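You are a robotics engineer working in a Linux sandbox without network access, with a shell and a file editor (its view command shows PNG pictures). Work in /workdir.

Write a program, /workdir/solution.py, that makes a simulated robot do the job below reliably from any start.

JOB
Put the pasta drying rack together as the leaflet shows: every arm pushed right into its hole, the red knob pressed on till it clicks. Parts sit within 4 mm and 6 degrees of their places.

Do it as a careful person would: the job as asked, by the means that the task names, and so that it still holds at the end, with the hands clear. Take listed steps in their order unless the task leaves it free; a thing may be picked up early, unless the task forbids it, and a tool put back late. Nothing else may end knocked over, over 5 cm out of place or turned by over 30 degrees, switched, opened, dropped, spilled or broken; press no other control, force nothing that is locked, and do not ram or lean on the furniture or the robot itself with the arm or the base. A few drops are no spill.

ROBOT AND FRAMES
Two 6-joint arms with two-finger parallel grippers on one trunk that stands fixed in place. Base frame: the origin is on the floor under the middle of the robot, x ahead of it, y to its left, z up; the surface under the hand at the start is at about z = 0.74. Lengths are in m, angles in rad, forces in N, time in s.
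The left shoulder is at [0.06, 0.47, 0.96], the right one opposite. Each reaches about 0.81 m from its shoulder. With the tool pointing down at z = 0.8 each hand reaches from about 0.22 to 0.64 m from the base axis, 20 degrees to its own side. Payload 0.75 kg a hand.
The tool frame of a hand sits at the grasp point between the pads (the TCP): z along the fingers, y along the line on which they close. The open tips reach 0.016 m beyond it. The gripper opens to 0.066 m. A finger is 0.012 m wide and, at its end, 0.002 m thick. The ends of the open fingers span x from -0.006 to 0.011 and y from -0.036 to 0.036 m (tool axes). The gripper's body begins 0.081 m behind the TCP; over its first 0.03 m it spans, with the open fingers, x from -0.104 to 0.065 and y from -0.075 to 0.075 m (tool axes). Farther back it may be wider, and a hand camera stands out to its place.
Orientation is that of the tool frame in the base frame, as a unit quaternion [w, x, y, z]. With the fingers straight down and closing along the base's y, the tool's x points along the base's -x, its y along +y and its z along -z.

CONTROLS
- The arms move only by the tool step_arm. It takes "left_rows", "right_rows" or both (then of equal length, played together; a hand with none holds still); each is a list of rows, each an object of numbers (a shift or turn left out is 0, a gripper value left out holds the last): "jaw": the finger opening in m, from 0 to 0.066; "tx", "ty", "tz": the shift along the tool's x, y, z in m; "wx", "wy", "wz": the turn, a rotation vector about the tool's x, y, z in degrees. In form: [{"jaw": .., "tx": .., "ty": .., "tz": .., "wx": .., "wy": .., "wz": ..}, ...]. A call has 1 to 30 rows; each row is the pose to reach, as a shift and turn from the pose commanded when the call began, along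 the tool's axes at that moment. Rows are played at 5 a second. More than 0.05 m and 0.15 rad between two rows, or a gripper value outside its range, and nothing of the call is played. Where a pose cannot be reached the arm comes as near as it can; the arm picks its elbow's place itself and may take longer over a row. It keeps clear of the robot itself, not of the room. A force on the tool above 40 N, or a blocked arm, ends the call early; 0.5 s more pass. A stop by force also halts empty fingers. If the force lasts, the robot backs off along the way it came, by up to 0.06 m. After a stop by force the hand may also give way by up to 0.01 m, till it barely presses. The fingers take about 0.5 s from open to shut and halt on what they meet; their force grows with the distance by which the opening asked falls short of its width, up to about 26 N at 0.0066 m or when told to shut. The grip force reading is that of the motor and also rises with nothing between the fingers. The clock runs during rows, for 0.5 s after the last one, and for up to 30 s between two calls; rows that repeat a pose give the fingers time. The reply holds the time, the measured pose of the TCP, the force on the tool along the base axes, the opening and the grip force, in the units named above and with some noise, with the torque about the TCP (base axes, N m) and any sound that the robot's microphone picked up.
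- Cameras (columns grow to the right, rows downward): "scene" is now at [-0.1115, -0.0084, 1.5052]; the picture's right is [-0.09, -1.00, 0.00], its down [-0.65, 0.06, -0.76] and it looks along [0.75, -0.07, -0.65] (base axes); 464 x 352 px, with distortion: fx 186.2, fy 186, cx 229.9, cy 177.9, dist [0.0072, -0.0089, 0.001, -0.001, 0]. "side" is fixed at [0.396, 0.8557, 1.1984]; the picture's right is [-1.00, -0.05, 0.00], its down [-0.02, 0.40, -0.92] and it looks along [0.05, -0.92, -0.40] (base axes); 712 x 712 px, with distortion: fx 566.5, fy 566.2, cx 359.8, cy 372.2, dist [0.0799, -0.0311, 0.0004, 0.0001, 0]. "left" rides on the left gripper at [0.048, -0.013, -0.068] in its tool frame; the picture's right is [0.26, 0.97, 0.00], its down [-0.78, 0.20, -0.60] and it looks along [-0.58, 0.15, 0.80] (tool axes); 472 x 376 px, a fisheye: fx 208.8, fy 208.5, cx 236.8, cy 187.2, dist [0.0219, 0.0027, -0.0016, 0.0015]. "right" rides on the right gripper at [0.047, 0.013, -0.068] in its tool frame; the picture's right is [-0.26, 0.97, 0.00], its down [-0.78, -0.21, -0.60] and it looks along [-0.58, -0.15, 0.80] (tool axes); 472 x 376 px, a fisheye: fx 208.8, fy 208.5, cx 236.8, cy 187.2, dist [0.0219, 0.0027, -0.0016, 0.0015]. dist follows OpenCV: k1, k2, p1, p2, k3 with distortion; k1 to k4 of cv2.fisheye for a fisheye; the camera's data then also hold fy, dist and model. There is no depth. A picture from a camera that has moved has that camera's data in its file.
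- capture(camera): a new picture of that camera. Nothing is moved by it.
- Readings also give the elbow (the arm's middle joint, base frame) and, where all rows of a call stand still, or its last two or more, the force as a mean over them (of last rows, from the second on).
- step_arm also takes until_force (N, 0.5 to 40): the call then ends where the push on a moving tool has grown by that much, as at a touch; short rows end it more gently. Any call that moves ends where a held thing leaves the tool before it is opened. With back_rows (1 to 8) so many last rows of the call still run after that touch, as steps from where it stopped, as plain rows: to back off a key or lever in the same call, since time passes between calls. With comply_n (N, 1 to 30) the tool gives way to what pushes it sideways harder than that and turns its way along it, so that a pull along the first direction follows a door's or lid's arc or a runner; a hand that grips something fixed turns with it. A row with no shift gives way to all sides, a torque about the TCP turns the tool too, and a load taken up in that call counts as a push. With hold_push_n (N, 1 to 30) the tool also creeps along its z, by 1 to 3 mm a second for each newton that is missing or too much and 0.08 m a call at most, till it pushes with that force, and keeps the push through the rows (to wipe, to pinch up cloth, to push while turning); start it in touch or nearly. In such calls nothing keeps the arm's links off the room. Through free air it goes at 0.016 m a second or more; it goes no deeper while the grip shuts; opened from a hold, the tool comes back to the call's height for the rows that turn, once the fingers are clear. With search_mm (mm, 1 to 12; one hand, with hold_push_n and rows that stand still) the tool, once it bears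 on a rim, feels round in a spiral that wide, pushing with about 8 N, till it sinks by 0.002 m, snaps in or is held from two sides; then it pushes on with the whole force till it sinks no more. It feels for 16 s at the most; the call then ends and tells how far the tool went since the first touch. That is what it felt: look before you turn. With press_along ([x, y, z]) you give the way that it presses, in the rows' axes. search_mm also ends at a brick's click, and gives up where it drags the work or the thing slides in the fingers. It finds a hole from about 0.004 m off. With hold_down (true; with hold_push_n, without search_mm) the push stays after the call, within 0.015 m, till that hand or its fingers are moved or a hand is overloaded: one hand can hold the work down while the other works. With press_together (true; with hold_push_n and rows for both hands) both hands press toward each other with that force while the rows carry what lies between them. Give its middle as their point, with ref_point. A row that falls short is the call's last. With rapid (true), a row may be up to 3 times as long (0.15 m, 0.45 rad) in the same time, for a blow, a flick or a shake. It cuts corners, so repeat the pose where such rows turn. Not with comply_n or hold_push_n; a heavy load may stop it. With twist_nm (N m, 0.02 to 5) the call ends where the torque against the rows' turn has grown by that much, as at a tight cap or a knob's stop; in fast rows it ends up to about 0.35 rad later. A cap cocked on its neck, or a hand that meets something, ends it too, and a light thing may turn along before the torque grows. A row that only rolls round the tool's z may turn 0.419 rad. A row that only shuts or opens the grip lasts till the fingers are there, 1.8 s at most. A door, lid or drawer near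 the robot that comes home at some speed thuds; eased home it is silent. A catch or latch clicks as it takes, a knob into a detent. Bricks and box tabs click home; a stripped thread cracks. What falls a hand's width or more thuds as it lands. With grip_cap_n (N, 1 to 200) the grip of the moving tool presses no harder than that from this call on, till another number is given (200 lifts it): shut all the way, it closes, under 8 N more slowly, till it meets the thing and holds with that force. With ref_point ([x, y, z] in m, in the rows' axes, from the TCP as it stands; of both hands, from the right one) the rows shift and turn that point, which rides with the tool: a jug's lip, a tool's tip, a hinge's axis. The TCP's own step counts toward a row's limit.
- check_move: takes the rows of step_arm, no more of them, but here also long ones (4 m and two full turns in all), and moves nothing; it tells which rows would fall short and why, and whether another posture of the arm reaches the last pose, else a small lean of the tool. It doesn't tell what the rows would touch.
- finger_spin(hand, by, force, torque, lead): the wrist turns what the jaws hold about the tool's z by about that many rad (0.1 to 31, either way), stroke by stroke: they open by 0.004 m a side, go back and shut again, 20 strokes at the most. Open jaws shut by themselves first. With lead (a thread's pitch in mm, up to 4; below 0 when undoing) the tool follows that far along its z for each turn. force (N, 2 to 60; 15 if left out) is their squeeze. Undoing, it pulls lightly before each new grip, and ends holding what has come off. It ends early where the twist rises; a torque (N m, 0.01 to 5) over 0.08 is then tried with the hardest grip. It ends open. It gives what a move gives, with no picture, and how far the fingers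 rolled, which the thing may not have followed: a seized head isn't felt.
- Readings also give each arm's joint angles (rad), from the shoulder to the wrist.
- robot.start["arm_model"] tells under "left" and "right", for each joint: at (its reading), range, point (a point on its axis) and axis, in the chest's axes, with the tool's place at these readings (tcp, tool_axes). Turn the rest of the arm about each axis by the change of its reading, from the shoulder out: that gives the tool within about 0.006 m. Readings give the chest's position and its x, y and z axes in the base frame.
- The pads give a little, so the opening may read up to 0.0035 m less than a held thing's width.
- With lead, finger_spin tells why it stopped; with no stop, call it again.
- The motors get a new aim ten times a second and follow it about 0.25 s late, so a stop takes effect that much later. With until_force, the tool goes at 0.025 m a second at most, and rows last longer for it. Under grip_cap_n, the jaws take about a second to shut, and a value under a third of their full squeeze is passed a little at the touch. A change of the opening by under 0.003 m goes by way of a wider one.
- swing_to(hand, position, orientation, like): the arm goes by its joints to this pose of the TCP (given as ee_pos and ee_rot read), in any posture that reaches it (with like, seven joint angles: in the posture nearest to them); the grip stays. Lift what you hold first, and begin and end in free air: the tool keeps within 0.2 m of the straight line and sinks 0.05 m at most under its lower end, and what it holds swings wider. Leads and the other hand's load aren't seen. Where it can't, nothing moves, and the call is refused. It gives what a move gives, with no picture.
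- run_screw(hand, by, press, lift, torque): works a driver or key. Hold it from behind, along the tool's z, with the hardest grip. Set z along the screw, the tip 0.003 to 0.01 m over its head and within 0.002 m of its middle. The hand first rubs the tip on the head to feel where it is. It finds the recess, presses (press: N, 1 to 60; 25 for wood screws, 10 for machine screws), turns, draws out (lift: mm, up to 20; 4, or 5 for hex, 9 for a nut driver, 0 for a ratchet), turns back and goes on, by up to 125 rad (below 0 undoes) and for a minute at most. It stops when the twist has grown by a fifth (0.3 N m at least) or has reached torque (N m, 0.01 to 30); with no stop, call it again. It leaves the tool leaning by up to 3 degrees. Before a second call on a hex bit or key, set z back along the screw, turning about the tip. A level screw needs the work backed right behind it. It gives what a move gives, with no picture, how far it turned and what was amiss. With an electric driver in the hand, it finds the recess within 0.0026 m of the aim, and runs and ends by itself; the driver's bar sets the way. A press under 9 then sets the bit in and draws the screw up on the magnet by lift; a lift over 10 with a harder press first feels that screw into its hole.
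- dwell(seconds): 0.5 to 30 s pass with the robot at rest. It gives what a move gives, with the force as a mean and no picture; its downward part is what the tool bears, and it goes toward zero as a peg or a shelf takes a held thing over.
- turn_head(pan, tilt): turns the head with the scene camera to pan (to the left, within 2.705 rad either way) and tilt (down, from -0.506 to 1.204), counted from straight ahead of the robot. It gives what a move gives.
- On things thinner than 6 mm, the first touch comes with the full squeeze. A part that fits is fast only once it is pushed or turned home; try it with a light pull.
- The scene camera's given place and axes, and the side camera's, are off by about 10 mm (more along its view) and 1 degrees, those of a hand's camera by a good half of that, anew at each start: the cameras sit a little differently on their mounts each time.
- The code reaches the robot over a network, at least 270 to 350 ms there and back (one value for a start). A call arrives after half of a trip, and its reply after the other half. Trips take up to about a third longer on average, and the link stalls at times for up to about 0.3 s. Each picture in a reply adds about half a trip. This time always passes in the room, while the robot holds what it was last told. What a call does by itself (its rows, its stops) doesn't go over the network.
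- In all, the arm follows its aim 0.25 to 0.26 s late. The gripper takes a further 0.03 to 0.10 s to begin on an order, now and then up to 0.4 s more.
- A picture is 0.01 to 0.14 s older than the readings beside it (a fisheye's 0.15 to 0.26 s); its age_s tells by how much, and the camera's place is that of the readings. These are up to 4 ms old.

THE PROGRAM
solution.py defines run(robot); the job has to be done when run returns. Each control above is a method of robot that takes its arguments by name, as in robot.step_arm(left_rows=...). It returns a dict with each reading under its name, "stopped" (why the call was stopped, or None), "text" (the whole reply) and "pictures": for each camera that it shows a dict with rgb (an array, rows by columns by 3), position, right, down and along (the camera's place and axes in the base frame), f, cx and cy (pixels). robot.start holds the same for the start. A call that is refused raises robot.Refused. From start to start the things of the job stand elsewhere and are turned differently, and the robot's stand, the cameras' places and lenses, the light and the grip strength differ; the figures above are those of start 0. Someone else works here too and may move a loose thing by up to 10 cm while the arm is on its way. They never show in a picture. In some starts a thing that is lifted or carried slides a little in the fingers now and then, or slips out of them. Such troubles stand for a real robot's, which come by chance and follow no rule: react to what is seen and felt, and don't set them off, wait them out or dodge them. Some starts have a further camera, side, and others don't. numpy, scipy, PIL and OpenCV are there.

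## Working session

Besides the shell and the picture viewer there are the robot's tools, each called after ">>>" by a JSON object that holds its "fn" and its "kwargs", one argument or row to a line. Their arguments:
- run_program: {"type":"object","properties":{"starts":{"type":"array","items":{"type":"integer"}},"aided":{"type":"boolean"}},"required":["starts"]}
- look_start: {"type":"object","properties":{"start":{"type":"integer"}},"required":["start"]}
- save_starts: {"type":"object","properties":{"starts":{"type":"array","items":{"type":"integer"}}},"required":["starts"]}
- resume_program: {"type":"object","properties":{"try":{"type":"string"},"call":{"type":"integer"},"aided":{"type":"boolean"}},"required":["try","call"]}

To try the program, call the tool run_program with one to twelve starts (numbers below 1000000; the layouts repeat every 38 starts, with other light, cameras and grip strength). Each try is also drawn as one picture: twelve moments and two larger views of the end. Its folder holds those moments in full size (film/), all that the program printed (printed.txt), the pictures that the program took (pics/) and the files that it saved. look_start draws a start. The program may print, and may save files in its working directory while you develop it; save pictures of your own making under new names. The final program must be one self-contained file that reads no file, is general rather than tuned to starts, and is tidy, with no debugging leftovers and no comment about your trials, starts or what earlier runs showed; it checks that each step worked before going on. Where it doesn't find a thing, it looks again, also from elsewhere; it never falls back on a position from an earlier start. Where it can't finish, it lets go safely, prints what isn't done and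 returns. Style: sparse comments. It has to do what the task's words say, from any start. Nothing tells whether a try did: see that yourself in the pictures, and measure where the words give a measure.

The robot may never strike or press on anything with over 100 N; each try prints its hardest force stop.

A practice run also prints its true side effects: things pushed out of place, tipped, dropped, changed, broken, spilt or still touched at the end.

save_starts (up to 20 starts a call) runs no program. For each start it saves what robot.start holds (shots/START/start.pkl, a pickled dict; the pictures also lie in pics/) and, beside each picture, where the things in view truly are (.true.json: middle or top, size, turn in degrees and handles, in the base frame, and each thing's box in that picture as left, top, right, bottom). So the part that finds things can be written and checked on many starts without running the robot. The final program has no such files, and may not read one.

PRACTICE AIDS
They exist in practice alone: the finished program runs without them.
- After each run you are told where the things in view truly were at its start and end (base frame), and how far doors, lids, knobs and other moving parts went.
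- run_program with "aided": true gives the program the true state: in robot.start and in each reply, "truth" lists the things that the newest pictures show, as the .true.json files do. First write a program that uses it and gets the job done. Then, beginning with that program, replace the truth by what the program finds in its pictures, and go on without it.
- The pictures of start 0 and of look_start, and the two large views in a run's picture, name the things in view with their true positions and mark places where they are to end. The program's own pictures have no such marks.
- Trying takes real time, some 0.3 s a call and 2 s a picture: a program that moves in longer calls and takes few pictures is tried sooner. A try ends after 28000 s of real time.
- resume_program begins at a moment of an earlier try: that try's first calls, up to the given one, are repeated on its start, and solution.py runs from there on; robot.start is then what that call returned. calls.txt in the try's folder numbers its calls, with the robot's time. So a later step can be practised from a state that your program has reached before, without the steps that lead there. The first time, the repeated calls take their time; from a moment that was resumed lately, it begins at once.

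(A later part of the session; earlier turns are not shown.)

```bash
cd /workdir && wc -l src/*.py && cat build.sh && cat src/a_geo.py src/b_vis.py
```

```text
   98 src/a_geo.py
  215 src/b_vis.py
  146 src/c_shapes.py
   82 src/c_tones.py
  153 src/d_arm.py
  253 src/e_rig.py
  200 src/f_joint.py
  553 src/g_job.py
    2 src/z_run.py
 1702 total
#!/bin/sh
# usage: build.sh [experiment]
if [ -n "$1" ]; then cat src/[a-y]_*.py exp/dev.py exp/$1.py > solution.py; else cat src/*.py > solution.py; fi
python -m py_compile solution.py
"""Puts the pasta drying rack together: post into foot, eight arms from the bottom up, knob on top."""
import copy
import itertools
from contextlib import suppress
from dataclasses import dataclass
from functools import partial

import cv2
import numpy as np
from numpy.linalg import inv, norm
from scipy.optimize import least_squares
from scipy.sparse.csgraph import dijkstra
from scipy.spatial.transform import Rotation

X, Y, Z = np.eye(3)
DEG = np.pi / 180


# ---------------------------------------------------------------- poses

def unit(v):
    v = np.asarray(v, float)
    return v / (norm(v, axis=-1, keepdims=True) + 1e-12)


def rot(v):
    return Rotation.from_rotvec(v).as_matrix()


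def rotvec(T):
    return Rotation.from_matrix(T[:3, :3]).as_rotvec()


def frame(p=(0, 0, 0), R=np.eye(3)):
    T = np.eye(4)
    T[:3, :3], T[:3, 3] = R, p
    return T


def turn(v):
    return frame(R=rot(v))


def apply(T, P):
    return np.asarray(P) @ T[:3, :3].T + T[:3, 3]


def twist(x):
    return frame(x[:3], rot(x[3:]))


def gap(A, B):
    """The shift and turn, in A's axes, that take A to B."""
    D = inv(A) @ B
    return np.r_[D[:3, 3], rotvec(D)]


def blend(A, B, share):
    return A @ twist(gap(A, B) * share)


def between(a, b):
    """The smallest rotation that takes direction a to b."""
    axis = np.cross(a, b)
    return rot(unit(axis) * np.arctan2(norm(axis), np.dot(a, b)))


def respun(T, like):
    """T, spun about its own z so that it lies as near as it can to like."""
    return frame(T[:3, 3], between(like[:3, 2], T[:3, 2]) @ like[:3, :3])


def adjoint(T):
    A = np.kron(np.eye(2), T[:3, :3])
    A[:3, 3:] = np.cross(T[:3, 3], T[:3, :3].T).T
    return A


def fuse(estimates):
    """The mean of poses that come with their covariances."""
    first = estimates[0][0]
    pull = sum(inv(cov) @ gap(first, T) for T, cov in estimates)
    return first @ twist(np.linalg.solve(sum(inv(cov) for _, cov in estimates), pull))


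def heading(v):
    return np.arctan2(v[1], v[0])


def wrap(angle, period=2 * np.pi):
    return (angle + period / 2) % period - period / 2


def aim(azimuth, pitch, roll=0.0):
    """Tool axes: fingers toward azimuth, pitch below level; at roll 0 the camera is underneath."""
    return rot(Z * azimuth) @ rot(Y * (np.pi / 2 + pitch)) @ rot(Z * roll)


# ---------------------------------------------------------------- pictures and edge fitting
# A shape maps the eye's place in a thing's frame to its visible edge points.
# Each point is a row: place, tangent, and the way to the brighter side (zero if not known).

def line(a, b, n, bright=(0, 0, 0)):
    a, b = np.asarray(a, float), np.asarray(b, float)
    P = a + np.outer((np.arange(n) + 0.5) / n, b - a)
    return np.c_[P, np.tile(np.r_[unit(b - a), bright], (n, 1))]


def arc(r, z, middle, half, n, bright=0):
    t = middle + half * ((2 * np.arange(n) + 1) / n - 1)
    out = np.c_[np.cos(t), np.sin(t), 0 * t]
    return np.c_[r * out + z * Z, np.cross(Z, out), bright * out]


def flanks(eye, r, z0, z1, n, bright=0):
    half = np.arccos(min(r / norm(eye[:2]), 1))
    outs = [rot(Z * (heading(eye) + s * half)) @ X for s in (1, -1)]
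    return np.vstack([line(r * o + z0 * Z, r * o + z1 * Z, n, bright * o) for o in outs])


def moved(T, E):
    return np.c_[apply(T, E[:, :3]), E[:, 3:6] @ T[:3, :3].T, E[:, 6:] @ T[:3, :3].T]


def spread(shift, angle, pivot=(0, 0, 0)):
    """Covariance of a pose, in its own axes, that may shift and may turn about pivot."""
    A = np.eye(6)
    A[:3, 3:] = np.cross(np.asarray(pivot, float), np.eye(3)).T
    return A @ np.diag(np.r_[np.ones(3) * shift, np.ones(3) * angle] ** 2) @ A.T


@dataclass
class Fit:
    pose: np.ndarray
    info: np.ndarray
    share: float
    surprise: float
    score: float


def best_fit(fits):
    return max(fits, key=lambda fit: fit.score)


class View:
    def __init__(self, picture, pose=None):
        self.rgb = picture["rgb"].astype(np.float32)
        u, _, v = np.linalg.svd(np.c_[picture["right"], picture["down"], picture["along"]])
        self.pose = frame(picture["position"], u @ v) if pose is None else pose
        self.fisheye = picture["model"] == "fisheye"
        self.dist = [float(k) for k in picture["dist"]]
        self.focal = np.float32([picture["f"], picture["fy"]])
        self.centre = np.float32([picture["cx"], picture["cy"]])
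        rows, cols = np.indices(self.rgb.shape[:2])
        self.free = np.ones(rows.shape, np.float32)
        if self.fisheye:
            self.free[np.hypot(cols - self.centre[0], rows - self.centre[1]) > 228] = 0
        self.level = np.percentile(self.rgb[self.free > 0].mean(1), 75) / 170
        self.maps = {}

    def lens(self, P):
        x, y, z, k = P[..., 0], P[..., 1], P[..., 2], self.dist
        if self.fisheye:
            r = np.sqrt(x * x + y * y) + 1e-9
            t = np.arctan2(r, z)
            s = np.minimum(t * t, 2.5)
            g = t * (1 + s * (k[0] + s * (k[1] + s * (k[2] + s * k[3])))) / r
            u, v = x * g, y * g
        else:
            x, y = x / np.maximum(z, 1e-3), y / np.maximum(z, 1e-3)
            s = np.minimum(x * x + y * y, 2.5)
            g = 1 + s * (k[0] + s * (k[1] + s * k[4]))
            u = x * g + 2 * k[2] * x * y + k[3] * (s + 2 * x * x)
            v = y * g + 2 * k[3] * x * y + k[2] * (s + 2 * y * y)
        return np.stack([u, v], -1) * self.focal + self.centre

    def project(self, P):
        return self.lens(apply(inv(self.pose), P))

    def eye(self, T):
        return apply(inv(T), self.pose[:3, 3])

    def sample(self, uv, image=None):
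        image = self.rgb if image is None else image
        flat = uv.reshape(-1, 2).astype(np.float32)
        grid = np.resize(flat, (len(flat) // 1024 + 1, 1024, 2))
        out = cv2.remap(image, grid, None, cv2.INTER_LINEAR).reshape((-1,) + image.shape[2:])
        return out[:len(flat)].reshape(uv.shape[:-1] + image.shape[2:])

    def without(self, bodies):
        """The picture less what the convex bodies, each given by points, cover of it."""
        rest = copy.copy(self)
        rest.free, rest.maps = self.free.copy(), {}
        for P in bodies:
            hull = cv2.convexHull(np.clip(self.project(P), -2000, 2000).astype(np.int32))
            cv2.fillConvexPoly(rest.free, hull, 0)
            cv2.polylines(rest.free, [hull], True, 0, 5)
        return rest

    def doubt(self, T, shift=0.0, yaw=0.0):
        """How far from T a thing may show: the hand's own error, and its being shifted or turned on the table."""
        A = adjoint(inv(frame(R=T[:3, :3])))
        return spread(0.005, 0.04, self.eye(T)) + A @ spread([shift, shift, 0.2 * shift], [0, 0, yaw]) @ A.T

    def upright(self, T, height):
        """T without the hand's tilt, for a thing known to stand upright at this height."""
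        eye, R = self.pose[:3, 3], between(T[:3, 2], Z)
        return frame(np.r_[(eye + R @ (T[:3, 3] - eye))[:2], height], R @ T[:3, :3])

    def linearise(self, T, E):
        """Pixels of the edge points, their normals and polarity, and how they move with T."""
        M = inv(self.pose) @ T
        P = apply(M, E[:, :3])
        uv = self.lens(P)
        G = np.stack([self.lens(P + 1e-5 * M[:3, i]) - uv for i in range(3)], -1) / 1e-5
        normal = unit(np.einsum("nij,nj->ni", G, E[:, 3:6]))[:, ::-1] * [-1, 1]
        g = np.einsum("ni,nij->nj", normal, G)
        return uv, normal, np.sign((g * E[:, 6:]).sum(1)), np.c_[g, np.cross(E[:, :3], g)]

    def probe(self, uv, normal, polarity, reach):
        """Offset and weight of the likeliest edge along each normal."""
        s = np.arange(-reach - 1, reach + 1.01, 0.5)
        at = uv[:, None] + s[:, None] * normal[:, None]
        along = (normal[:, ::-1] * [-1, 1])[:, None]
        profile = sum(self.sample(at + k * along) for k in (-1.2, 0, 1.2)) / 3
        step = (profile[:, 2:] - profile[:, :-2]) / self.level
        free = self.sample(at, self.free) > 0.99
        g = norm(step, axis=2) * (step.sum(2) * polarity[:, None] >= 0)
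        peak = (g[:, 1:-1] >= g[:, 2:]) & (g[:, 1:-1] > g[:, :-2]) & free[:, :-4] & free[:, 4:]
        rank = peak * np.sqrt(g[:, 1:-1]) * np.exp(-(s[2:-2] / reach) ** 2)
        n, i = np.arange(len(uv)), rank.argmax(1)
        a, b, c = g[n, i], g[n, i + 1], g[n, i + 2]
        weight = (rank.max(1) > 0) * np.clip((b - 2.5) / 8, 0, 1)
        offset = s[i + 2] + 0.25 * (a - c) / np.minimum(a - 2 * b + c, -1e-6)
        return np.where(weight > 0, offset, 0), weight, free[:, len(s) // 2 - 2:len(s) // 2 + 3].all(1)

    def refine(self, shape, T, cov, reaches=(5, 3, 2, 2), prior=None):
        prior, stiff = T if prior is None else prior, inv(cov) * 0.5
        for reach in reaches:
            uv, normal, polarity, J = self.linearise(T, shape(self.eye(T)))
            offset, weight, seen = self.probe(uv, normal, polarity, reach)
            pull, dx = stiff @ gap(T, prior), np.zeros(6)
            for width in reach * np.array([0.8, 0.5, 0.35, 0.3]):
                w = weight / (1 + ((J @ dx - offset) / width) ** 2) ** 2
                info = J.T @ (J * w[:, None]) + stiff
                dx = np.linalg.solve(info, J.T @ (w * offset) + pull)
            T = T @ twist(dx)
        hits = (np.sqrt(weight) * np.exp(-((J @ dx - offset) / 0.8) ** 2))[seen].sum()
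        surprise = gap(prior, T) @ stiff @ gap(prior, T)
        return Fit(T, info, hits / max(seen.sum(), 0.3 * len(seen)), surprise, hits - 0.3 * seen.sum() - surprise)

    def edge_maps(self, slack):
        """Edge strength within slack pixels, for 16 directions with a polarity and 16 without."""
        if slack not in self.maps:
            soft = cv2.GaussianBlur(self.rgb, (0, 0), 0.8) / (8 * self.level)
            gx, gy = cv2.Sobel(soft, -1, 1, 0), cv2.Sobel(soft, -1, 0, 1)
            steps = [gx * float(np.cos(a)) + gy * float(np.sin(a)) for a in np.arange(8) * np.pi / 8]
            sizes = [np.sqrt(cv2.transform(s * s, np.ones((1, 3)))) for s in steps]
            free = cv2.erode(self.free, np.ones((3, 3)))
            plain = [np.maximum(sizes[k] - sizes[k - 4], 0) * free for k in range(8)]
            plain = [m / (m + 6) for m in plain]
            signed = [plain[k % 8] * ((cv2.transform(steps[k % 8], np.ones((1, 3))) > 0) == (k < 8)) for k in range(16)]
            disc = cv2.getStructuringElement(cv2.MORPH_ELLIPSE, (2 * slack + 1,) * 2)
            maps = [cv2.GaussianBlur(cv2.dilate(m, disc), (0, 0), 0.5 + 0.5 * slack) for m in signed + plain]
            maps = [(m - 0.5 * cv2.blur(m, (41, 41)) - 0.1) * free for m in maps]
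            self.maps[slack] = np.pad(np.stack(maps + maps[16:]), ((0, 0), (1, 1), (1, 1)))
        return self.maps[slack]

    def rate(self, T, E, x, slack):
        """How well the edges E match at each of the poses T @ twist(x)."""
        M, maps = inv(self.pose) @ T, self.edge_maps(slack)
        R = np.float32(M[:3, :3] @ rot(x[:, 3:])).transpose(0, 2, 1)
        t = np.float32(apply(M, x[:, :3]))[:, None]
        uv = self.lens(np.float32(E[:, :3]) @ R + t)
        d = self.lens(np.float32(E[:, :3] + 1e-3 * E[:, 3:6]) @ R + t) - uv
        polarity = self.linearise(T, E)[2]
        way = np.rint(np.arctan2(d[..., 0], -d[..., 1]) * (8 / np.pi)).astype(np.int32)
        way = (way + 8 * (polarity < 0)) % 16 + 16 * (polarity == 0)
        col, row = (np.clip(uv[..., i] + 1.5, 0, maps.shape[2 - i] - 1).astype(np.int32) for i in (0, 1))
        return maps[way, row, col].mean(1)

    def search(self, shape, T, cov, count=12000):
        """The best fit of the shape anywhere within cov of T."""
        rng, root = np.random.default_rng(0), np.linalg.cholesky(cov)
        E = shape(self.eye(T))
        shown = self.sample(self.project(apply(T, E[:, :3])), np.ones_like(self.free)) > 0
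        E = E[shown] if shown.sum() > 15 else E
        E = E[::len(E) // 60 + 1]
        J = self.linearise(T, E)[3] @ root
        metric = J.T @ J / len(J)
        x = rng.standard_normal((count, 6)) * 1.3
        for slack, keep in ((5, 150), (5, 100), (3, 60), (3, 40), (2, 20), (1, 8)):
            x = x[np.argsort(0.003 * (x * x).sum(1) - self.rate(T, E, x @ root.T, slack))]
            best = []
            while len(x) and len(best) < keep:
                best.append(x[0])
                x = x[(((x - x[0]) @ metric) * (x - x[0])).sum(1) > (slack + 1) ** 2]
            jitter = np.linalg.cholesky(inv(metric * 3 / slack ** 2 + np.eye(6) * 2))
            x = np.repeat(best, 3000 // len(best), 0)
            x = np.vstack([best, x + rng.standard_normal(x.shape) @ jitter.T])
        return best_fit(self.refine(shape, T @ twist(root @ b), cov, (4, 3, 2, 2), T) for b in best)

    def whirl(self, shape, T):
        """The best fit of a post that stands about at T but may face any way."""
        cov = spread(0.003, [0.02, 0.02, 0.15], Z * 0.2)
        return best_fit(self.refine(shape, T @ turn(Z * a), cov) for a in np.arange(30) * 12 * DEG).pose, cov

    def follow(self, shape, T, cov):
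        """As search, but quick where the thing shows close to T."""
        fit = self.refine(shape, T, cov, (6, 4, 3, 2, 2))
        return fit if fit.share > 0.7 else best_fit([fit, self.search(shape, T, cov, 4000)])
```

```bash
cd /workdir && cat src/c_shapes.py src/c_tones.py
```

```text
# ---------------------------------------------------------------- the parts
# Frames: foot at the socket's mouth, post at the tenon's end, knob at the peg's end (all z up);
# a dowel (one of the rack's arms) at its middle with z along it; a board at the middle of its top.

TABLE, BOARD_HEIGHT = 0.74, 0.012
FOOT_HALF, FOOT_HEIGHT, SOCKET_HALF = 0.08, 0.026, 0.0126
POST_R, POST_LENGTH, TENON_HALF, TENON_LENGTH = 0.02, 0.245, 0.011, 0.02
HOLE_DEPTH = 0.029
DOWEL_R, DOWEL_HALF = 0.006, 0.075
PEG_R, PEG_LENGTH = 0.0049, 0.0118
KNOB_PROFILE = np.c_[[0, 12.9, 13.6, 17.5, 17.4, 15.3, 4.2, 0], [11.8, 11.8, 15, 22.9, 31.7, 35.7, 43, 43]] / 1000
PAD = np.array([0.0037, 0, 0.002])
QUARTERS = [turn(Z * k * np.pi / 2) for k in range(4)]
HOLES = [turn(Z * 135 * DEG * i) @ frame([POST_R, 0, 0.1049 + 0.01662 * i], aim(np.pi, 0)) for i in range(8)]
BORE = arc(0.006, 0.003, 0, np.pi, 16, 1)


def countersink():
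    out, depth = BORE[:, 6:], np.zeros(len(BORE))
    for _ in range(8):
        P = out * (0.0084 - 0.8 * depth)[:, None] + np.outer(depth, Z)
        depth = POST_R - np.sqrt(POST_R ** 2 - P[:, 1] ** 2)
    return np.c_[P, unit(np.roll(P, -1, 0) - np.roll(P, 1, 0)), out * (out[:, :1] < 0)]


RIM = countersink()


def fingers_shape(width):
    E = []
    for side in ([1, 1, 1], [1, -1, 1]):
        tip = np.array([PAD[0], width / 2, 0.016])
        for a, b, bright in (([-4.2, 0, 0], [4.2, 0, 0], Z), ([-5.5, 0, -1.5], [-10.6, 0, -30], -X),
                             ([5.6, 0, -1.5], [12.5, 8.5, -30], X)):
            E.append(line((tip + np.array(a) / 1000) * side, (tip + np.array(b) / 1000) * side, 12, bright))
    return lambda eye: np.vstack(E)


def finger_hulls(tool, width):
    P = np.array([[-5.3, 0, 16], [5.3, 0, 16], [-5.3, 2, 16], [5.3, 2, 16], [-20, 2.5, -65], [22, 14, -37],
                  [24, 28, -40], [-24, 28, -40], [20, 10, -70], [20, 28, -70]]) / 1000 + [PAD[0], width / 2, 0]
    P = np.array([a + (b - a) * t for a in P for b in P for t in (0, 0.25, 0.5)])
    rail = [[0.015, y, z] for y in (-0.015, 0.015) for z in (-0.073, -0.1)]
    return [apply(tool, points) for points in (P, P * [1, -1, 1], rail)]


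def outline(half_x, half_y, r):
    E = []
    for k, Q in enumerate(QUARTERS):
        a, b = (half_y, half_x) if k % 2 else (half_x, half_y)
        E += [moved(Q, line([a, r - b, 0], [a, b - r, 0], 10, X)),
              moved(Q @ frame([a - r, b - r, 0]), arc(r, 0, np.pi / 4, np.pi / 4, 4, 1))]
    return np.vstack(E)


def slab(eye, E, height):
    facing = (unit(eye - E[:, :3]) * E[:, 6:]).sum(1)
    low, crease = E[facing > 0.1], E[facing > 0.3]
    low[:, 2] -= height
    crease[:, 6:] *= -1
    return np.vstack([E[facing < -0.05], low, crease])


FOOT_OUTLINE = outline(FOOT_HALF, FOOT_HALF, 0.0203)
SOCKET = np.vstack([moved(Q, line([SOCKET_HALF, -0.01, 0], [SOCKET_HALF, 0.01, 0], 6, X)) for Q in QUARTERS])


def foot_shape(eye):
    E = slab(eye, FOOT_OUTLINE, FOOT_HEIGHT - 0.002)
    return np.vstack([E, SOCKET[unit(eye - SOCKET[:, :3])[:, 2] * 0.4 < np.abs((unit(eye) * SOCKET[:, 6:]).sum(1))]])


def plain_post_shape(eye):
    near = heading(eye)
    E = [flanks(eye, POST_R, TENON_LENGTH + 0.004, POST_LENGTH - 0.003, 30), arc(POST_R, TENON_LENGTH, near, 1.2, 12)]
    if eye[2] > POST_LENGTH + 0.01:
        E += [arc(POST_R - 0.0005, POST_LENGTH, near + np.pi, 1.2, 12), arc(0.005, POST_LENGTH, 0, np.pi, 8, 1)]
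    else:
        E.append(arc(POST_R, POST_LENGTH - 0.0005, near, 1.2, 12))
    return np.vstack(E)


def post_shape(eye, first_open=0, tenon=True):
    E = [plain_post_shape(eye)]
    for H in HOLES[first_open:]:
        e = unit(apply(inv(H), eye))
        if e[2] < -0.35:
            bore = -e[2] - BORE[:, 6:] @ e > 0.15
            rim = (~bore | (np.abs(BORE[:, 6]) > 0.7)) & (RIM[:, 1] / POST_R * e[1] - e[2] > 0.15)
            E.append(moved(H, np.vstack([BORE[bore], RIM[rim]])))
    for Q in QUARTERS if tenon else ():
        e, h = Q[:3, :3].T @ eye, TENON_HALF
        seen = TENON_LENGTH - 0.002 - max(e[2] - TENON_LENGTH, 0) * 0.009 / (norm(e[:2]) - POST_R)
        if e[0] > 0.03 and seen > 0:
            E.append(moved(Q, line([h, -0.009, 0], [h, 0.009, 0], 6)))
        if (e[0] > h) != (e[1] > h) and seen > 0:
            E.append(moved(Q, line([h, h, 0.002], [h, h, 0.002 + seen], 5)))
    return np.vstack(E)


def dowel_shape(eye, bright=0, span=(-DOWEL_HALF, DOWEL_HALF)):
    E = [flanks(eye, DOWEL_R, span[0] + 0.003, span[1] - 0.003, 18, bright)]
    for end in np.sign([z for z in span if abs(z) == DOWEL_HALF]):
        side = heading(eye) + (np.pi if eye[2] * end > DOWEL_HALF else 0)
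        rim = arc(DOWEL_R - 0.0006, end * (DOWEL_HALF - 0.0003), side, 0.9, 9)
        rim[:, 8] = end * bright
        E.append(rim)
    return np.vstack(E)


def held_dowel_shape(eye):
    return np.vstack([dowel_shape(eye, span=span) for span in ((0.032, DOWEL_HALF), (-DOWEL_HALF, -0.025))])


def rack_shape(eye, count):
    """The post in its foot, with the roots of the arms that are in."""
    E = [post_shape(eye, count, False)]
    for H in HOLES[:count]:
        root = moved(H, flanks(apply(inv(H), eye), DOWEL_R, -0.04, -0.004, 6))
        ray = unit(eye[:2] - root[:, :2])
        ahead = -(root[:, :2] * ray).sum(1)
        E.append(root[(ahead < 0) | (norm(root[:, :2] + ray * ahead[:, None], axis=1) > POST_R + 0.001)])
    return np.vstack(E)


def lathe(eye, profile):
    """Outline of a turned body whose profile is given as rows of radius and height."""
    (r, z), (dr, dz) = profile[:-1].T, np.diff(profile, axis=0).T
    edge = np.arccos(np.clip((dz * r + dr * (eye[2] - z)) / (dz * norm(eye[:2]) + 1e-12), -1, 1))
    E = []
    for (k, t), s in itertools.product(enumerate(edge), (1, -1)):
        if 0 < t < np.pi:
            E.append(moved(turn(Z * (heading(eye) + s * t)), line(*np.insert(profile[k:k + 2], 1, 0, 1), 4)))
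        if k and abs(t - edge[k - 1]) > 0.25:
            E.append(arc(*profile[k], heading(eye) + s * (t + edge[k - 1]) / 2, abs(t - edge[k - 1]) / 2, 4))
    return np.vstack(E)


def knob_shape(eye, peg=True):
    E = [lathe(eye, KNOB_PROFILE)]
    seen = PEG_LENGTH - max(eye[2] - PEG_LENGTH, 0) * 0.008 / max(norm(eye[:2]) - 0.013, 1e-3)
    if peg and seen > 0.003:
        E += [flanks(eye, PEG_R, 0.001, seen - 0.001, 5), arc(PEG_R - 0.0003, 0, heading(eye), 1, 5)]
    return np.vstack(E)


# ---------------------------------------------------------------- finding things from afar
# A stencil's rows are points of a thing with a weight: above 0 on it, below 0 just beside it.

CELL = 0.004
FIELD = np.stack(np.meshgrid(np.arange(0.12, 0.92, CELL), np.arange(-0.72, 0.72, CELL), 0, indexing="ij"), -1)[:, :, 0]

# Log brightness, red over green and green over blue, all against the table: mean, then spread.
TONES = {"table": [[0, 0, 0], [0.18, 0.025, 0.035]], "wood": [[-0.15, 0.045, 0.075], [0.22, 0.03, 0.045]],
         "foot": [[-0.4, 0.26, 0.14], [0.25, 0.06, 0.08]], "board": [[-0.9, -0.01, -0.07], [0.25, 0.06, 0.1]],
         "knob": [[-0.8, 0.75, 0], [0.45, 0.22, 0.25]]}


def lattice(xs, ys, zs):
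    return np.array(list(itertools.product(xs, ys, zs)), float)


def stencil(on, beside):
    return np.vstack([np.c_[P, np.full(len(P), sign / len(P))] for P, sign in ((on, 1), (beside, -1))])


def bar_stencil(r, z0, z1):
    along, off = np.linspace(z0 + r / 2, z1 - r / 2, 14), 1.25 * r + 0.007
    ends = lattice([0], [-r / 2, 0, r / 2], [z0 - off, z1 + off])
    return stencil(lattice([0], [-r / 3, r / 3], along), np.vstack([lattice([0], [-off, off], along), ends]))


FOOT_STENCIL = stencil(np.vstack([outline(h, h, 0.02)[::2, :3] for h in (0.072, 0.045)]),
                       outline(0.095, 0.095, 0.035)[:, :3]) - [0, 0, FOOT_HEIGHT / 2, 0]
RUNGS = [frame([x, 0, 0.018], aim(np.pi / 2, 0)) for x in np.arange(-0.14, 0.036, 0.002)]
POST_STENCIL = bar_stencil(POST_R, TENON_LENGTH, POST_LENGTH)
DOWEL_STENCIL = bar_stencil(DOWEL_R, -DOWEL_HALF, DOWEL_HALF)
RUNG_STENCIL = stencil(*[lattice([0], off, [-0.03, -0.015, 0, 0.015, 0.03]) for off in ([-0.02, 0.02], [-0.002, 0.002])])
BOARD_STENCIL = np.vstack([stencil(outline(0.143, 0.084, 0.01)[:, :3], outline(0.165, 0.105, 0.02)[:, :3]),
                           stencil(*[lattice(np.arange(0.05, 0.13, 0.015) * s, [-0.047, 0.047], [0.01]) for s in (1, -1)]) * [1, 1, 1, 0.25]])
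KNOB_STENCIL = stencil(arc(0.012, 0.027, 0, np.pi, 8)[:, :3], arc(0.034, 0.027, 0, np.pi, 12)[:, :3])


class Overview:
    """A picture sorted by colour and laid out on level planes."""

    def __init__(self, view):
        self.view, self.planes = view, {}
        r, g, b = np.log(cv2.GaussianBlur(view.rgb, (0, 0), 0.6) + 8).transpose(2, 0, 1)
        light = (r + g + b) / 3
        tone = np.dstack([light, r - g + 0.18 * light, g - b + 0.15 * light])
        uv = view.project(FIELD[45:170:3, 55:-55:3] + Z * TABLE)
        self.tone = tone - np.median(view.sample(uv, tone)[view.sample(uv, view.free) > 0.99], 0)
        odds = {name: np.exp(-0.5 * (((self.tone - mean) / size) ** 2).sum(2)) for name, (mean, size) in TONES.items()}
        self.maps = {name: np.float32(p / (sum(odds.values()) + 0.005)) * view.free for name, p in odds.items()}

    def plane(self, name, z):
        if (name, z) not in self.planes:
            self.planes[name, z] = np.pad(self.view.sample(self.view.project(FIELD + Z * z), self.maps[name]), 80)
        return self.planes[name, z]

    def rate(self, name, marks, T):
        return self.view.sample(self.view.project(apply(T, marks[:, :3])), self.maps[name]) @ marks[:, 3]

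    def rungs(self, board):
        """The dowels that lie in the board's rests."""
        scores = np.array([self.rate("board", RUNG_STENCIL, board @ T) for T in RUNGS])
        return [board @ T for k, T in enumerate(RUNGS) if scores[k] > 0.25 and k - min(k, 15) + scores[k - min(k, 15):k + 16].argmax() == k]

    def scan(self, name, marks, stances, least, apart=0.1):
        """The best places, as score and pose, for a thing that rests in one of the stances."""
        scores = np.zeros((len(stances),) + FIELD.shape[:2], np.float32)
        for score, T in zip(scores, stances):
            for (x, y, z), weight in zip(apply(T, marks[:, :3]), marks[:, 3]):
                i, j = 80 + round(x / CELL), 80 + round(y / CELL)
                score += float(weight) * self.plane(name, round(z, 3))[i:i + len(score), j:j + score.shape[1]]
        best, found = scores.max(0), []
        while best.max() > least and len(found) < 4:
            i, j = np.unravel_index(best.argmax(), best.shape)
            found.append((best[i, j], frame(FIELD[i, j]) @ stances[scores[:, i, j].argmax()]))
            best[norm(FIELD - FIELD[i, j], axis=2) < apart] = 0
        return found


def stances(z, span=0, step=1, R=np.eye(3)):
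    return [frame(Z * z, rot(Z * a * DEG) @ R) for a in np.arange(0, span + step / 2, step)]
```

```bash
cd /workdir && cat src/d_arm.py src/e_rig.py
```

```text
# ---------------------------------------------------------------- arm geometry and path planning

SHOULDER = np.array([0.06, -0.47, 0.96])
UPPER, FORE, HAND, BEND = 0.30594, 0.3, 0.2, 0.1974
LOW = np.array([-3.054, -1.815, 0.035, -3.054, -1.833, -3.054])
HIGH = np.array([3.054, 1.2217, 3.107, 3.054, 2.199, 3.054])

# Bodies are sets of balls: x, y, z, radius.
FINGER = np.array([[3, 2, 11, 6], [3, 4, 0, 9], [3, 7, -13, 13], [-7, 11, -28, 13], [14, 11, -28, 13],
                   [-10, 15, -42, 15], [18, 15, -42, 15], [3, 18, -62, 22]]) / 1000
PALM = np.array([[x, y, -85, 20] for x in (-11, 17) for y in (-60, -30, 0, 30, 60)]
                + [[56, 13, -80, 14], [-4, 0, -110, 32], [0, 0, -145, 37], [0, 0, -175, 35], [0, 0, -200, 35],
                   [-80, 0, -112, 30], [-45, 0, -120, 20]]) / 1000
NOTHING = np.zeros((0, 4))


def rod(a, b, r):
    n = int(norm(np.subtract(b, a)) / max(1.2 * r, 0.015)) + 2
    return np.c_[np.linspace(a, b, n), np.full(n, r)]


def placed(T, balls):
    return np.c_[apply(T, balls[:, :3]), balls[:, 3]]


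def shell(balls):
    """Points on the skin of the balls."""
    return (balls[:, None, :3] + balls[:, None, 3:] * unit(lattice(*[(-1, 0, 1)] * 3))).reshape(-1, 3)


def spin(axis, angles):
    return rot(np.outer(angles, axis))


class Chain:
    """Kinematics of one arm, for many postures at once; the left arm mirrors the right."""

    def __init__(self, side):
        self.flip = np.array([1, -1.0 if side == "left" else 1, 1])
        self.shoulder = SHOULDER * self.flip

    def links(self, q):
        q = np.atleast_2d(q)
        base = spin(Z, q[:, 0])
        elbow = SHOULDER + (base @ spin(Y, q[:, 1] + BEND))[..., 2] * UPPER
        fore = base @ spin(Y, q[:, 1] + q[:, 2])
        wrist = elbow + fore[..., 2] * FORE
        R = fore @ spin(Z, q[:, 3]) @ spin(Y, q[:, 4]) @ spin(Z, q[:, 5])
        T = np.tile(np.eye(4), (len(q), 1, 1))
        T[:, :3, :3], T[:, :3, 3] = R * np.outer(self.flip, self.flip), (wrist + R[..., 2] * HAND) * self.flip
        return elbow * self.flip, wrist * self.flip, T

    def forward(self, q):
        T = self.links(q)[2]
        return T if np.ndim(q) == 2 else T[0]

    def inverse(self, T):
        """Both wrist solutions for each pose, and their margin to the limits (below 0: out of reach)."""
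        T = np.reshape(T, (-1, 4, 4))
        R = T[:, :3, :3] * np.outer(self.flip, self.flip)
        w = T[:, :3, 3] * self.flip - R[..., 2] * HAND - SHOULDER
        reach = norm(w, axis=1)
        d = np.clip(reach, 0.05, UPPER + FORE - 1e-6)
        yaw, lean = np.arctan2(w[:, 1], w[:, 0]), np.arctan2(norm(w[:, :2], axis=1), w[:, 2])
        upper = lean - np.arccos((UPPER ** 2 + d * d - FORE ** 2) / (2 * UPPER * d))
        fore = lean + np.arccos((FORE ** 2 + d * d - UPPER ** 2) / (2 * FORE * d))
        W = (spin(Z, yaw) @ spin(Y, fore)).transpose(0, 2, 1) @ R
        q = np.stack([np.c_[yaw, upper - BEND, fore - upper + BEND, np.arctan2(s * W[:, 1, 2], s * W[:, 0, 2]),
                            s * np.arccos(np.clip(W[:, 2, 2], -1, 1)), np.arctan2(s * W[:, 2, 1], -s * W[:, 2, 0])]
                      for s in (1, -1)], 1)
        margin = np.minimum(np.minimum(q - LOW, HIGH - q).min(2), 6 * (UPPER + FORE - reach)[:, None])
        return q, margin

    def trace(self, poses, q):
        """The postures that lead on from q through the poses; None if the arm can't follow."""
        path = []
        for options, margin in zip(*self.inverse(np.array(poses))):
            k = np.abs(options - q).max(1).argmin()
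            if margin[k] < 0 or np.abs(options[k] - q).max() > 1.7:
                return None
            q = options[k]
            path.append(q)

    def ease(self, tracks, branch=0):
        """Postures along each track of poses, and how easily the arm follows it (below 0: it can't)."""
        q, margin = self.inverse(np.array(tracks))
        q = q[:, branch].reshape(len(tracks), -1, 6)
        margin = np.minimum(margin[:, branch].reshape(q.shape[:2]), np.abs(q[..., 4]) - 0.15).min(1)
        return q, np.clip(1.3 - np.abs(np.diff(q, axis=1, prepend=q[:, :1])).max((1, 2)), None, margin.clip(None, 0.35))

    def body(self, q, width, load=NOTHING):
        """Balls of fingers, load, palm and arm, in that order, for each posture."""
        elbow, wrist, T = self.links(q)
        finger = FINGER + [0, width / 2, 0, 0]
        hand = np.vstack([finger, finger * [1, -1, 1, 1], load, PALM * np.r_[self.flip, 1]])
        centres = hand[:, :3] @ T[:, :3, :3].transpose(0, 2, 1) + T[:, None, :3, 3]
        arm = [wrist + (elbow - wrist) * t for t in np.linspace(0.13, 1, 7)] + [(elbow + self.shoulder) / 2]
        radii = np.r_[hand[:, 3], [0.036] * 6, 0.05, 0.05]
        centres = np.concatenate([centres, np.stack(arm, 1)], 1)
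        return np.concatenate([centres, np.broadcast_to(radii[:, None], centres.shape[:2] + (1,))], 2)


def spacing(bodies, balls):
    """For each ball of each body, the room to the nearest of the other balls."""
    if not len(balls):
        return np.ones(bodies.shape[:2])
    P, O = np.float32(bodies[..., :3].reshape(-1, 3)), np.float32(balls[:, :3])
    near = [(np.sqrt(np.maximum((p * p).sum(1)[:, None] - 2 * p @ O.T + (O * O).sum(1), 0)) - np.float32(balls[:, 3])).min(1)
            for p in np.array_split(P, len(P) // 4000 + 1)]
    return np.concatenate(near).reshape(bodies.shape[:2]) - bodies[..., 3]


def steps(a, b, size=0.06):
    n = int(np.abs((b - a) * [1, 1, 1, 0.55, 0.55, 0.45]).max() / size) + 1
    return a + np.outer(np.arange(1, n + 1) / n, b - a)


def find_path(chain, start, goal, room):
    """Via postures from start to goal that keep clear of everything; room rates postures."""
    rng = np.random.default_rng(1)
    ends = room(np.array([start, goal]))
    nodes = [start, goal]
    for q in (start, goal):
        T = chain.forward(q)
        for up, back in ((0.06, 0), (0, 0.06), (0.06, 0.06), (0.15, 0.03), (0.1, 0.12), (0.25, 0.1)):
            lifted = chain.trace([frame(Z * up * t) @ T @ frame(-Z * back * t) for t in (0.3, 0.6, 1)], q)
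            nodes += [] if lifted is None else [lifted[-1]]
    mixes = start + np.outer(rng.random(60), goal - start) + rng.normal([0, -0.35, 0, 0, 0, 0], 0.3, (60, 6))
    mixes = np.clip(mixes, LOW + 0.1, HIGH - 0.1)
    nodes = np.vstack([nodes, mixes[room(mixes) > 0.05][:16]])
    cost = norm((nodes[:, None] - nodes) * [1, 1, 1, 0.3, 0.4, 0.2], axis=2) + 0.05
    checked = set()
    while True:
        total, before = dijkstra(np.where(np.isfinite(cost), cost, 0), indices=0, return_predecessors=True)
        if not np.isfinite(total[1]):
            return None
        route = [1]
        while route[0]:
            route.insert(0, before[route[0]])
        fresh = [edge for edge in zip(route, route[1:]) if edge not in checked]
        if not fresh:
            return nodes[route]
        for a, b in fresh:
            path = steps(nodes[a], nodes[b], 0.025)
            free, tips = room(path), chain.forward(path)[:, :3, 3]
            away = norm(tips[:, None] - chain.forward(nodes[:2])[:, :3, 3], axis=2)
            needed = np.minimum((ends - 0.004 + 0.1 * away).min(1), 0.015)
            wanted = np.minimum((ends + 0.4 * away).min(1), 0.05)
            cost[a, b] += np.inf if (free < needed).any() else 12 * np.maximum(wanted - free, 0).sum()
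            checked.add((a, b))


# ---------------------------------------------------------------- driving the robot

OPEN = 0.066


class Trouble(Exception):
    """A step didn't work."""


class Unseen(Trouble):
    """A thing wasn't where it was looked for."""


class Stuck(Trouble):
    """The held part has to be put down and taken anew."""


def friction_band(chain, q):
    """How far each joint rests from its command after a move up, and after a move down."""
    elbow, wrist, T = chain.links(q)
    way = unit(wrist - chain.shoulder - np.outer(wrist[:, 2] - chain.shoulder[2], Z))
    e, w, t = (((p - chain.shoulder) * way).sum(1) for p in (elbow, wrist, T[:, :3, 3]))
    a, b = (e + w + t)[:, None] / 3, ((w + t) / 2 - e)[:, None]
    up = np.array([-2.9, -0.4, -4, -2.6, -3, -2.3]) + a * [0, 14, 0, 0, 0, 0] + b * [0, 0, 19, 0, 0, 0]
    down = np.array([2.7, 0.5, 3.3, 0.7, 4, 1]) + a * [0, 85, 0, 0, 0, 0] + b * [0, 0, 39, 0, 0, 0]
    return up / 1000, down / 1000


def straight(A, B, step=0.01):
    x = gap(A, B)
    n = int(max(norm(x[:3]) / step, norm(x[3:]) / (5 * step))) + 1
    return [A @ twist(x * (k + 1) / n) for k in range(n)]


class Arm(Chain):
    """Poses and postures are true ones, the readings' error taken out; only command and orders are in the robot's terms."""

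    def __init__(self, rig, side):
        super().__init__(side)
        self.rig, self.side = rig, side
        self.error, self.bias = np.zeros(6), np.zeros(6)
        self.command = self.pose
        self.mount = self.camera_fix = None
        self.part = self.held = self.origin = None

    def reading(self, name):
        return self.rig.state[f"{self.side}_{name}"]

    @property
    def q(self):
        return np.delete(self.reading("joint angles"), 2) + self.error

    @property
    def correction(self):
        return self.forward(self.q) @ inv(self.forward(self.q - self.error))

    @property
    def pose(self):
        R = Rotation.from_quat(np.roll(self.reading("ee_rot"), -1)).as_matrix()
        return self.correction @ frame(self.reading("ee_pos"), R)

    @property
    def width(self):
        return self.reading("width")

    @property
    def load(self):
        return placed(self.held, self.part.balls) if self.part else NOTHING

    def balls(self):
        return self.body(self.q, self.width, self.load)[0]

    def play(self, poses, jaw=None, **options):
        rows = []
        for T in poses:
            rows += straight(rows[-1] if rows else self.command, T, 0.028)
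        for k in range(0, len(rows), 30):
            shifts = [gap(self.command, T) * np.repeat([1, 1 / DEG], 3) for T in rows[k:k + 30]]
            shifts = [dict(zip(("tx", "ty", "tz", "wx", "wy", "wz"), x.tolist())) for x in shifts]
            shifts = shifts if jaw is None else [dict(x, jaw=jaw) for x in shifts]
            reply = self.rig.call("step_arm", **{self.side + "_rows": shifts}, **options)
            self.command = rows[k:k + 30][-1]
            if reply["stopped"]:
                self.resync()
                raise Trouble(f"the {self.side} arm was stopped: {reply['stopped']}")

    def lead(self, path, before):
        """The commands that bring the joints to the postures of path in spite of friction and sag."""
        way = np.clip(np.diff(path, axis=0, prepend=before[None]) / 0.001, -1, 1)
        up, down = friction_band(self, path)
        return path - (up + down) / 2 - way * (up - down) / 2 - self.bias - self.error

    def exact_q(self):
        path = self.trace([self.pose], self.q)
        return self.q if path is None else path[0]

    def learn(self, q):
        miss = self.exact_q() - q
        if np.abs(miss).max() < 0.1:
            self.bias = np.clip(self.bias + 0.6 * np.clip(miss, -0.02, 0.02), -0.04, 0.04)

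    def swing(self, q):
        order = self.lead(q[None], self.q)[0]
        T = self.forward(order)
        reply = self.rig.call("swing_to", hand=self.side, position=T[:3, 3].tolist(), like=np.insert(order, 2, 0).tolist(),
                              orientation=np.roll(Rotation.from_matrix(T[:3, :3]).as_quat(), 1).tolist())
        self.command = T
        return reply

    def resync(self):
        try:
            self.swing(self.q)
        except Trouble:
            self.command = inv(self.correction) @ self.pose

    def slide(self, *poses, step=0.01, free=True, **options):
        """Straight from where the hand is through the poses; free: nothing is touched at the end."""
        line_up = [self.pose]
        for T in poses:
            line_up += straight(line_up[-1], T, step)
        path = self.trace(line_up[1:], self.q)
        if path is None:
            raise Trouble(f"the {self.side} arm can't reach")
        self.play(self.forward(self.lead(path, self.exact_q())), **options)
        if free:
            self.learn(path[-1])

    def settle(self, T, tolerance=0.001, tries=4):
        for _ in range(tries):
            x = gap(self.pose, T)
            if norm(x[:3]) < tolerance and norm(x[3:]) < 15 * tolerance:
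                break
            self.slide(T)

    def glide(self, q, **options):
        self.play(self.forward(self.lead(steps(self.q, q), self.q)), **options)

    def rise(self, height=1.1):
        """Lifts the hand by the shoulder, which takes it straight up at first."""
        path = self.q - np.outer(np.arange(0, 1, 0.02), np.eye(6)[1])
        self.glide(path[np.argmax(self.forward(path)[:, 2, 3] > height)])

    def nudge(self, *shifts, **options):
        """Small moves on from the present command, with the slack of joints that turn back taken up first."""
        q = self.exact_q()
        path, order = self.trace([frame(shift) @ self.pose for shift in shifts], q), self.trace([self.command], q)
        if path is None or order is None:
            raise Trouble(f"the {self.side} arm can't reach")
        orders, order = [], order[0]
        for before, goal in zip([q, *path], path):
            way = np.sign(goal - before) * (np.abs(goal - before) > 0.0015)
            order = order + goal - before
            order = order + way * (way * (self.lead(goal[None], before)[0] - order) - 0.004).clip(0)
            orders.append(order)
        self.play(self.forward(np.array(orders)), **options)

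    def stages(self, a, b):
        """Splits a joint move so that the tool runs nearly straight in each part."""
        tips = self.forward(np.linspace(a, b, 9))[:, :3, 3]
        if norm(tips - np.linspace(tips[0], tips[-1], 9), axis=1).max() < 0.035 and np.abs(b - a).max() < 2:
            return [b]
        return self.stages(a, (a + b) / 2) + self.stages((a + b) / 2, b)

    def elbow_room(self, q, width=OPEN):
        return spacing(self.body(q, width, self.load), self.rig.other(self).balls()).min()

    def travel(self, goal, jaw=None):
        width = max(self.width, jaw or 0)
        route = find_path(self, self.q, goal, lambda q: self.rig.room(self, q, width, self.load))
        if route is None or self.elbow_room(goal, width) < -0.003:
            raise Trouble(f"no clear way for the {self.side} arm")
        for a, b in zip(route, route[1:]):
            for q in self.stages(a, b):
                try:
                    stopped = self.swing(q)["stopped"]
                except Trouble:
                    stopped = self.glide(q)
                if stopped or np.abs(self.q - q).max() > 0.25:
                    self.resync()
                    raise Trouble(f"the {self.side} arm was stopped on its way: {stopped}")
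        self.learn(goal)
        if jaw is not None and abs(jaw - self.width) > 0.002:
            self.grip(jaw)

    def grip(self, jaw, force=200):
        self.play([self.command] * 2, min(jaw, OPEN), grip_cap_n=force)

    def clasp(self, width, gently):
        """Shuts with full force; gently at first, for a thing that tips easily."""
        self.grip(width + 0.007)
        if gently:
            self.grip(0, 4)
        before = self.reading("grasp_force")
        self.grip(0)
        if gently and self.reading("grasp_force") < before + 3:
            self.grip(width + 0.004)
            self.grip(0)

    def look(self):
        view = View(self.rig.picture(self.side))
        view.pose = self.correction @ view.pose @ self.camera_fix
        view.tool = view.pose @ inv(self.mount)
        return view.without(finger_hulls(view.tool, self.part.width if self.part else self.width))

    def calibrate(self):
        """Finds how the camera truly sits on the hand from the outline of the open fingers."""
        view = View(self.rig.picture(self.side))
        fit = view.search(fingers_shape(self.width), self.pose, spread(0.006, 0.008, view.eye(self.pose)), 4000)
        if fit.share < 0.65:
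            return False
        self.mount = inv(fit.pose) @ view.pose
        self.camera_fix = inv(view.pose) @ self.pose @ self.mount
        return True


class Rig:
    def __init__(self, robot):
        self.robot, self.state = robot, robot.start
        self.left, self.right = Arm(self, "left"), Arm(self, "right")
        self.arms = self.left, self.right
        self.bodies, self.slabs, self.snaps = {}, [], 0

    def call(self, name, **arguments):
        try:
            reply = getattr(self.robot, name)(**arguments)
        except self.robot.Refused as refusal:
            raise Trouble(f"{name} was refused: {refusal}")
        self.snaps += any(word in str(reply.get("heard")) for word in ("snap", "click"))
        if "left_ee_pos" in reply:
            self.state = reply
        return reply

    def picture(self, camera):
        return self.call("capture", camera=camera)["pictures"][camera]

    def other(self, arm):
        return self.left if arm is self.right else self.right

    def room(self, arm, q, width, load=NOTHING, ignore=()):
        """How clear the arm is of the table, the things and the other arm in each posture."""
        bodies = arm.body(q, width, load)
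        things = [balls for name, balls in self.bodies.items() if name not in ignore]
        things += [] if "other arm" in ignore else [self.other(arm).balls()]
        x, z, r = bodies[..., 0], bodies[..., 2], bodies[..., 3]
        room = np.minimum(spacing(bodies, np.vstack(things + [NOTHING])), z - r - TABLE)
        for T, half in self.slabs:
            P = apply(inv(T), bodies[..., :3])
            outside = np.dstack([np.abs(P[..., :2]) - half, P[..., 2]])
            room = np.minimum(room, norm(outside.clip(0), axis=2) - r)
        trunk = np.maximum(x - 0.17, z - 0.92) - r
        return np.minimum(room, trunk).min(1)
```

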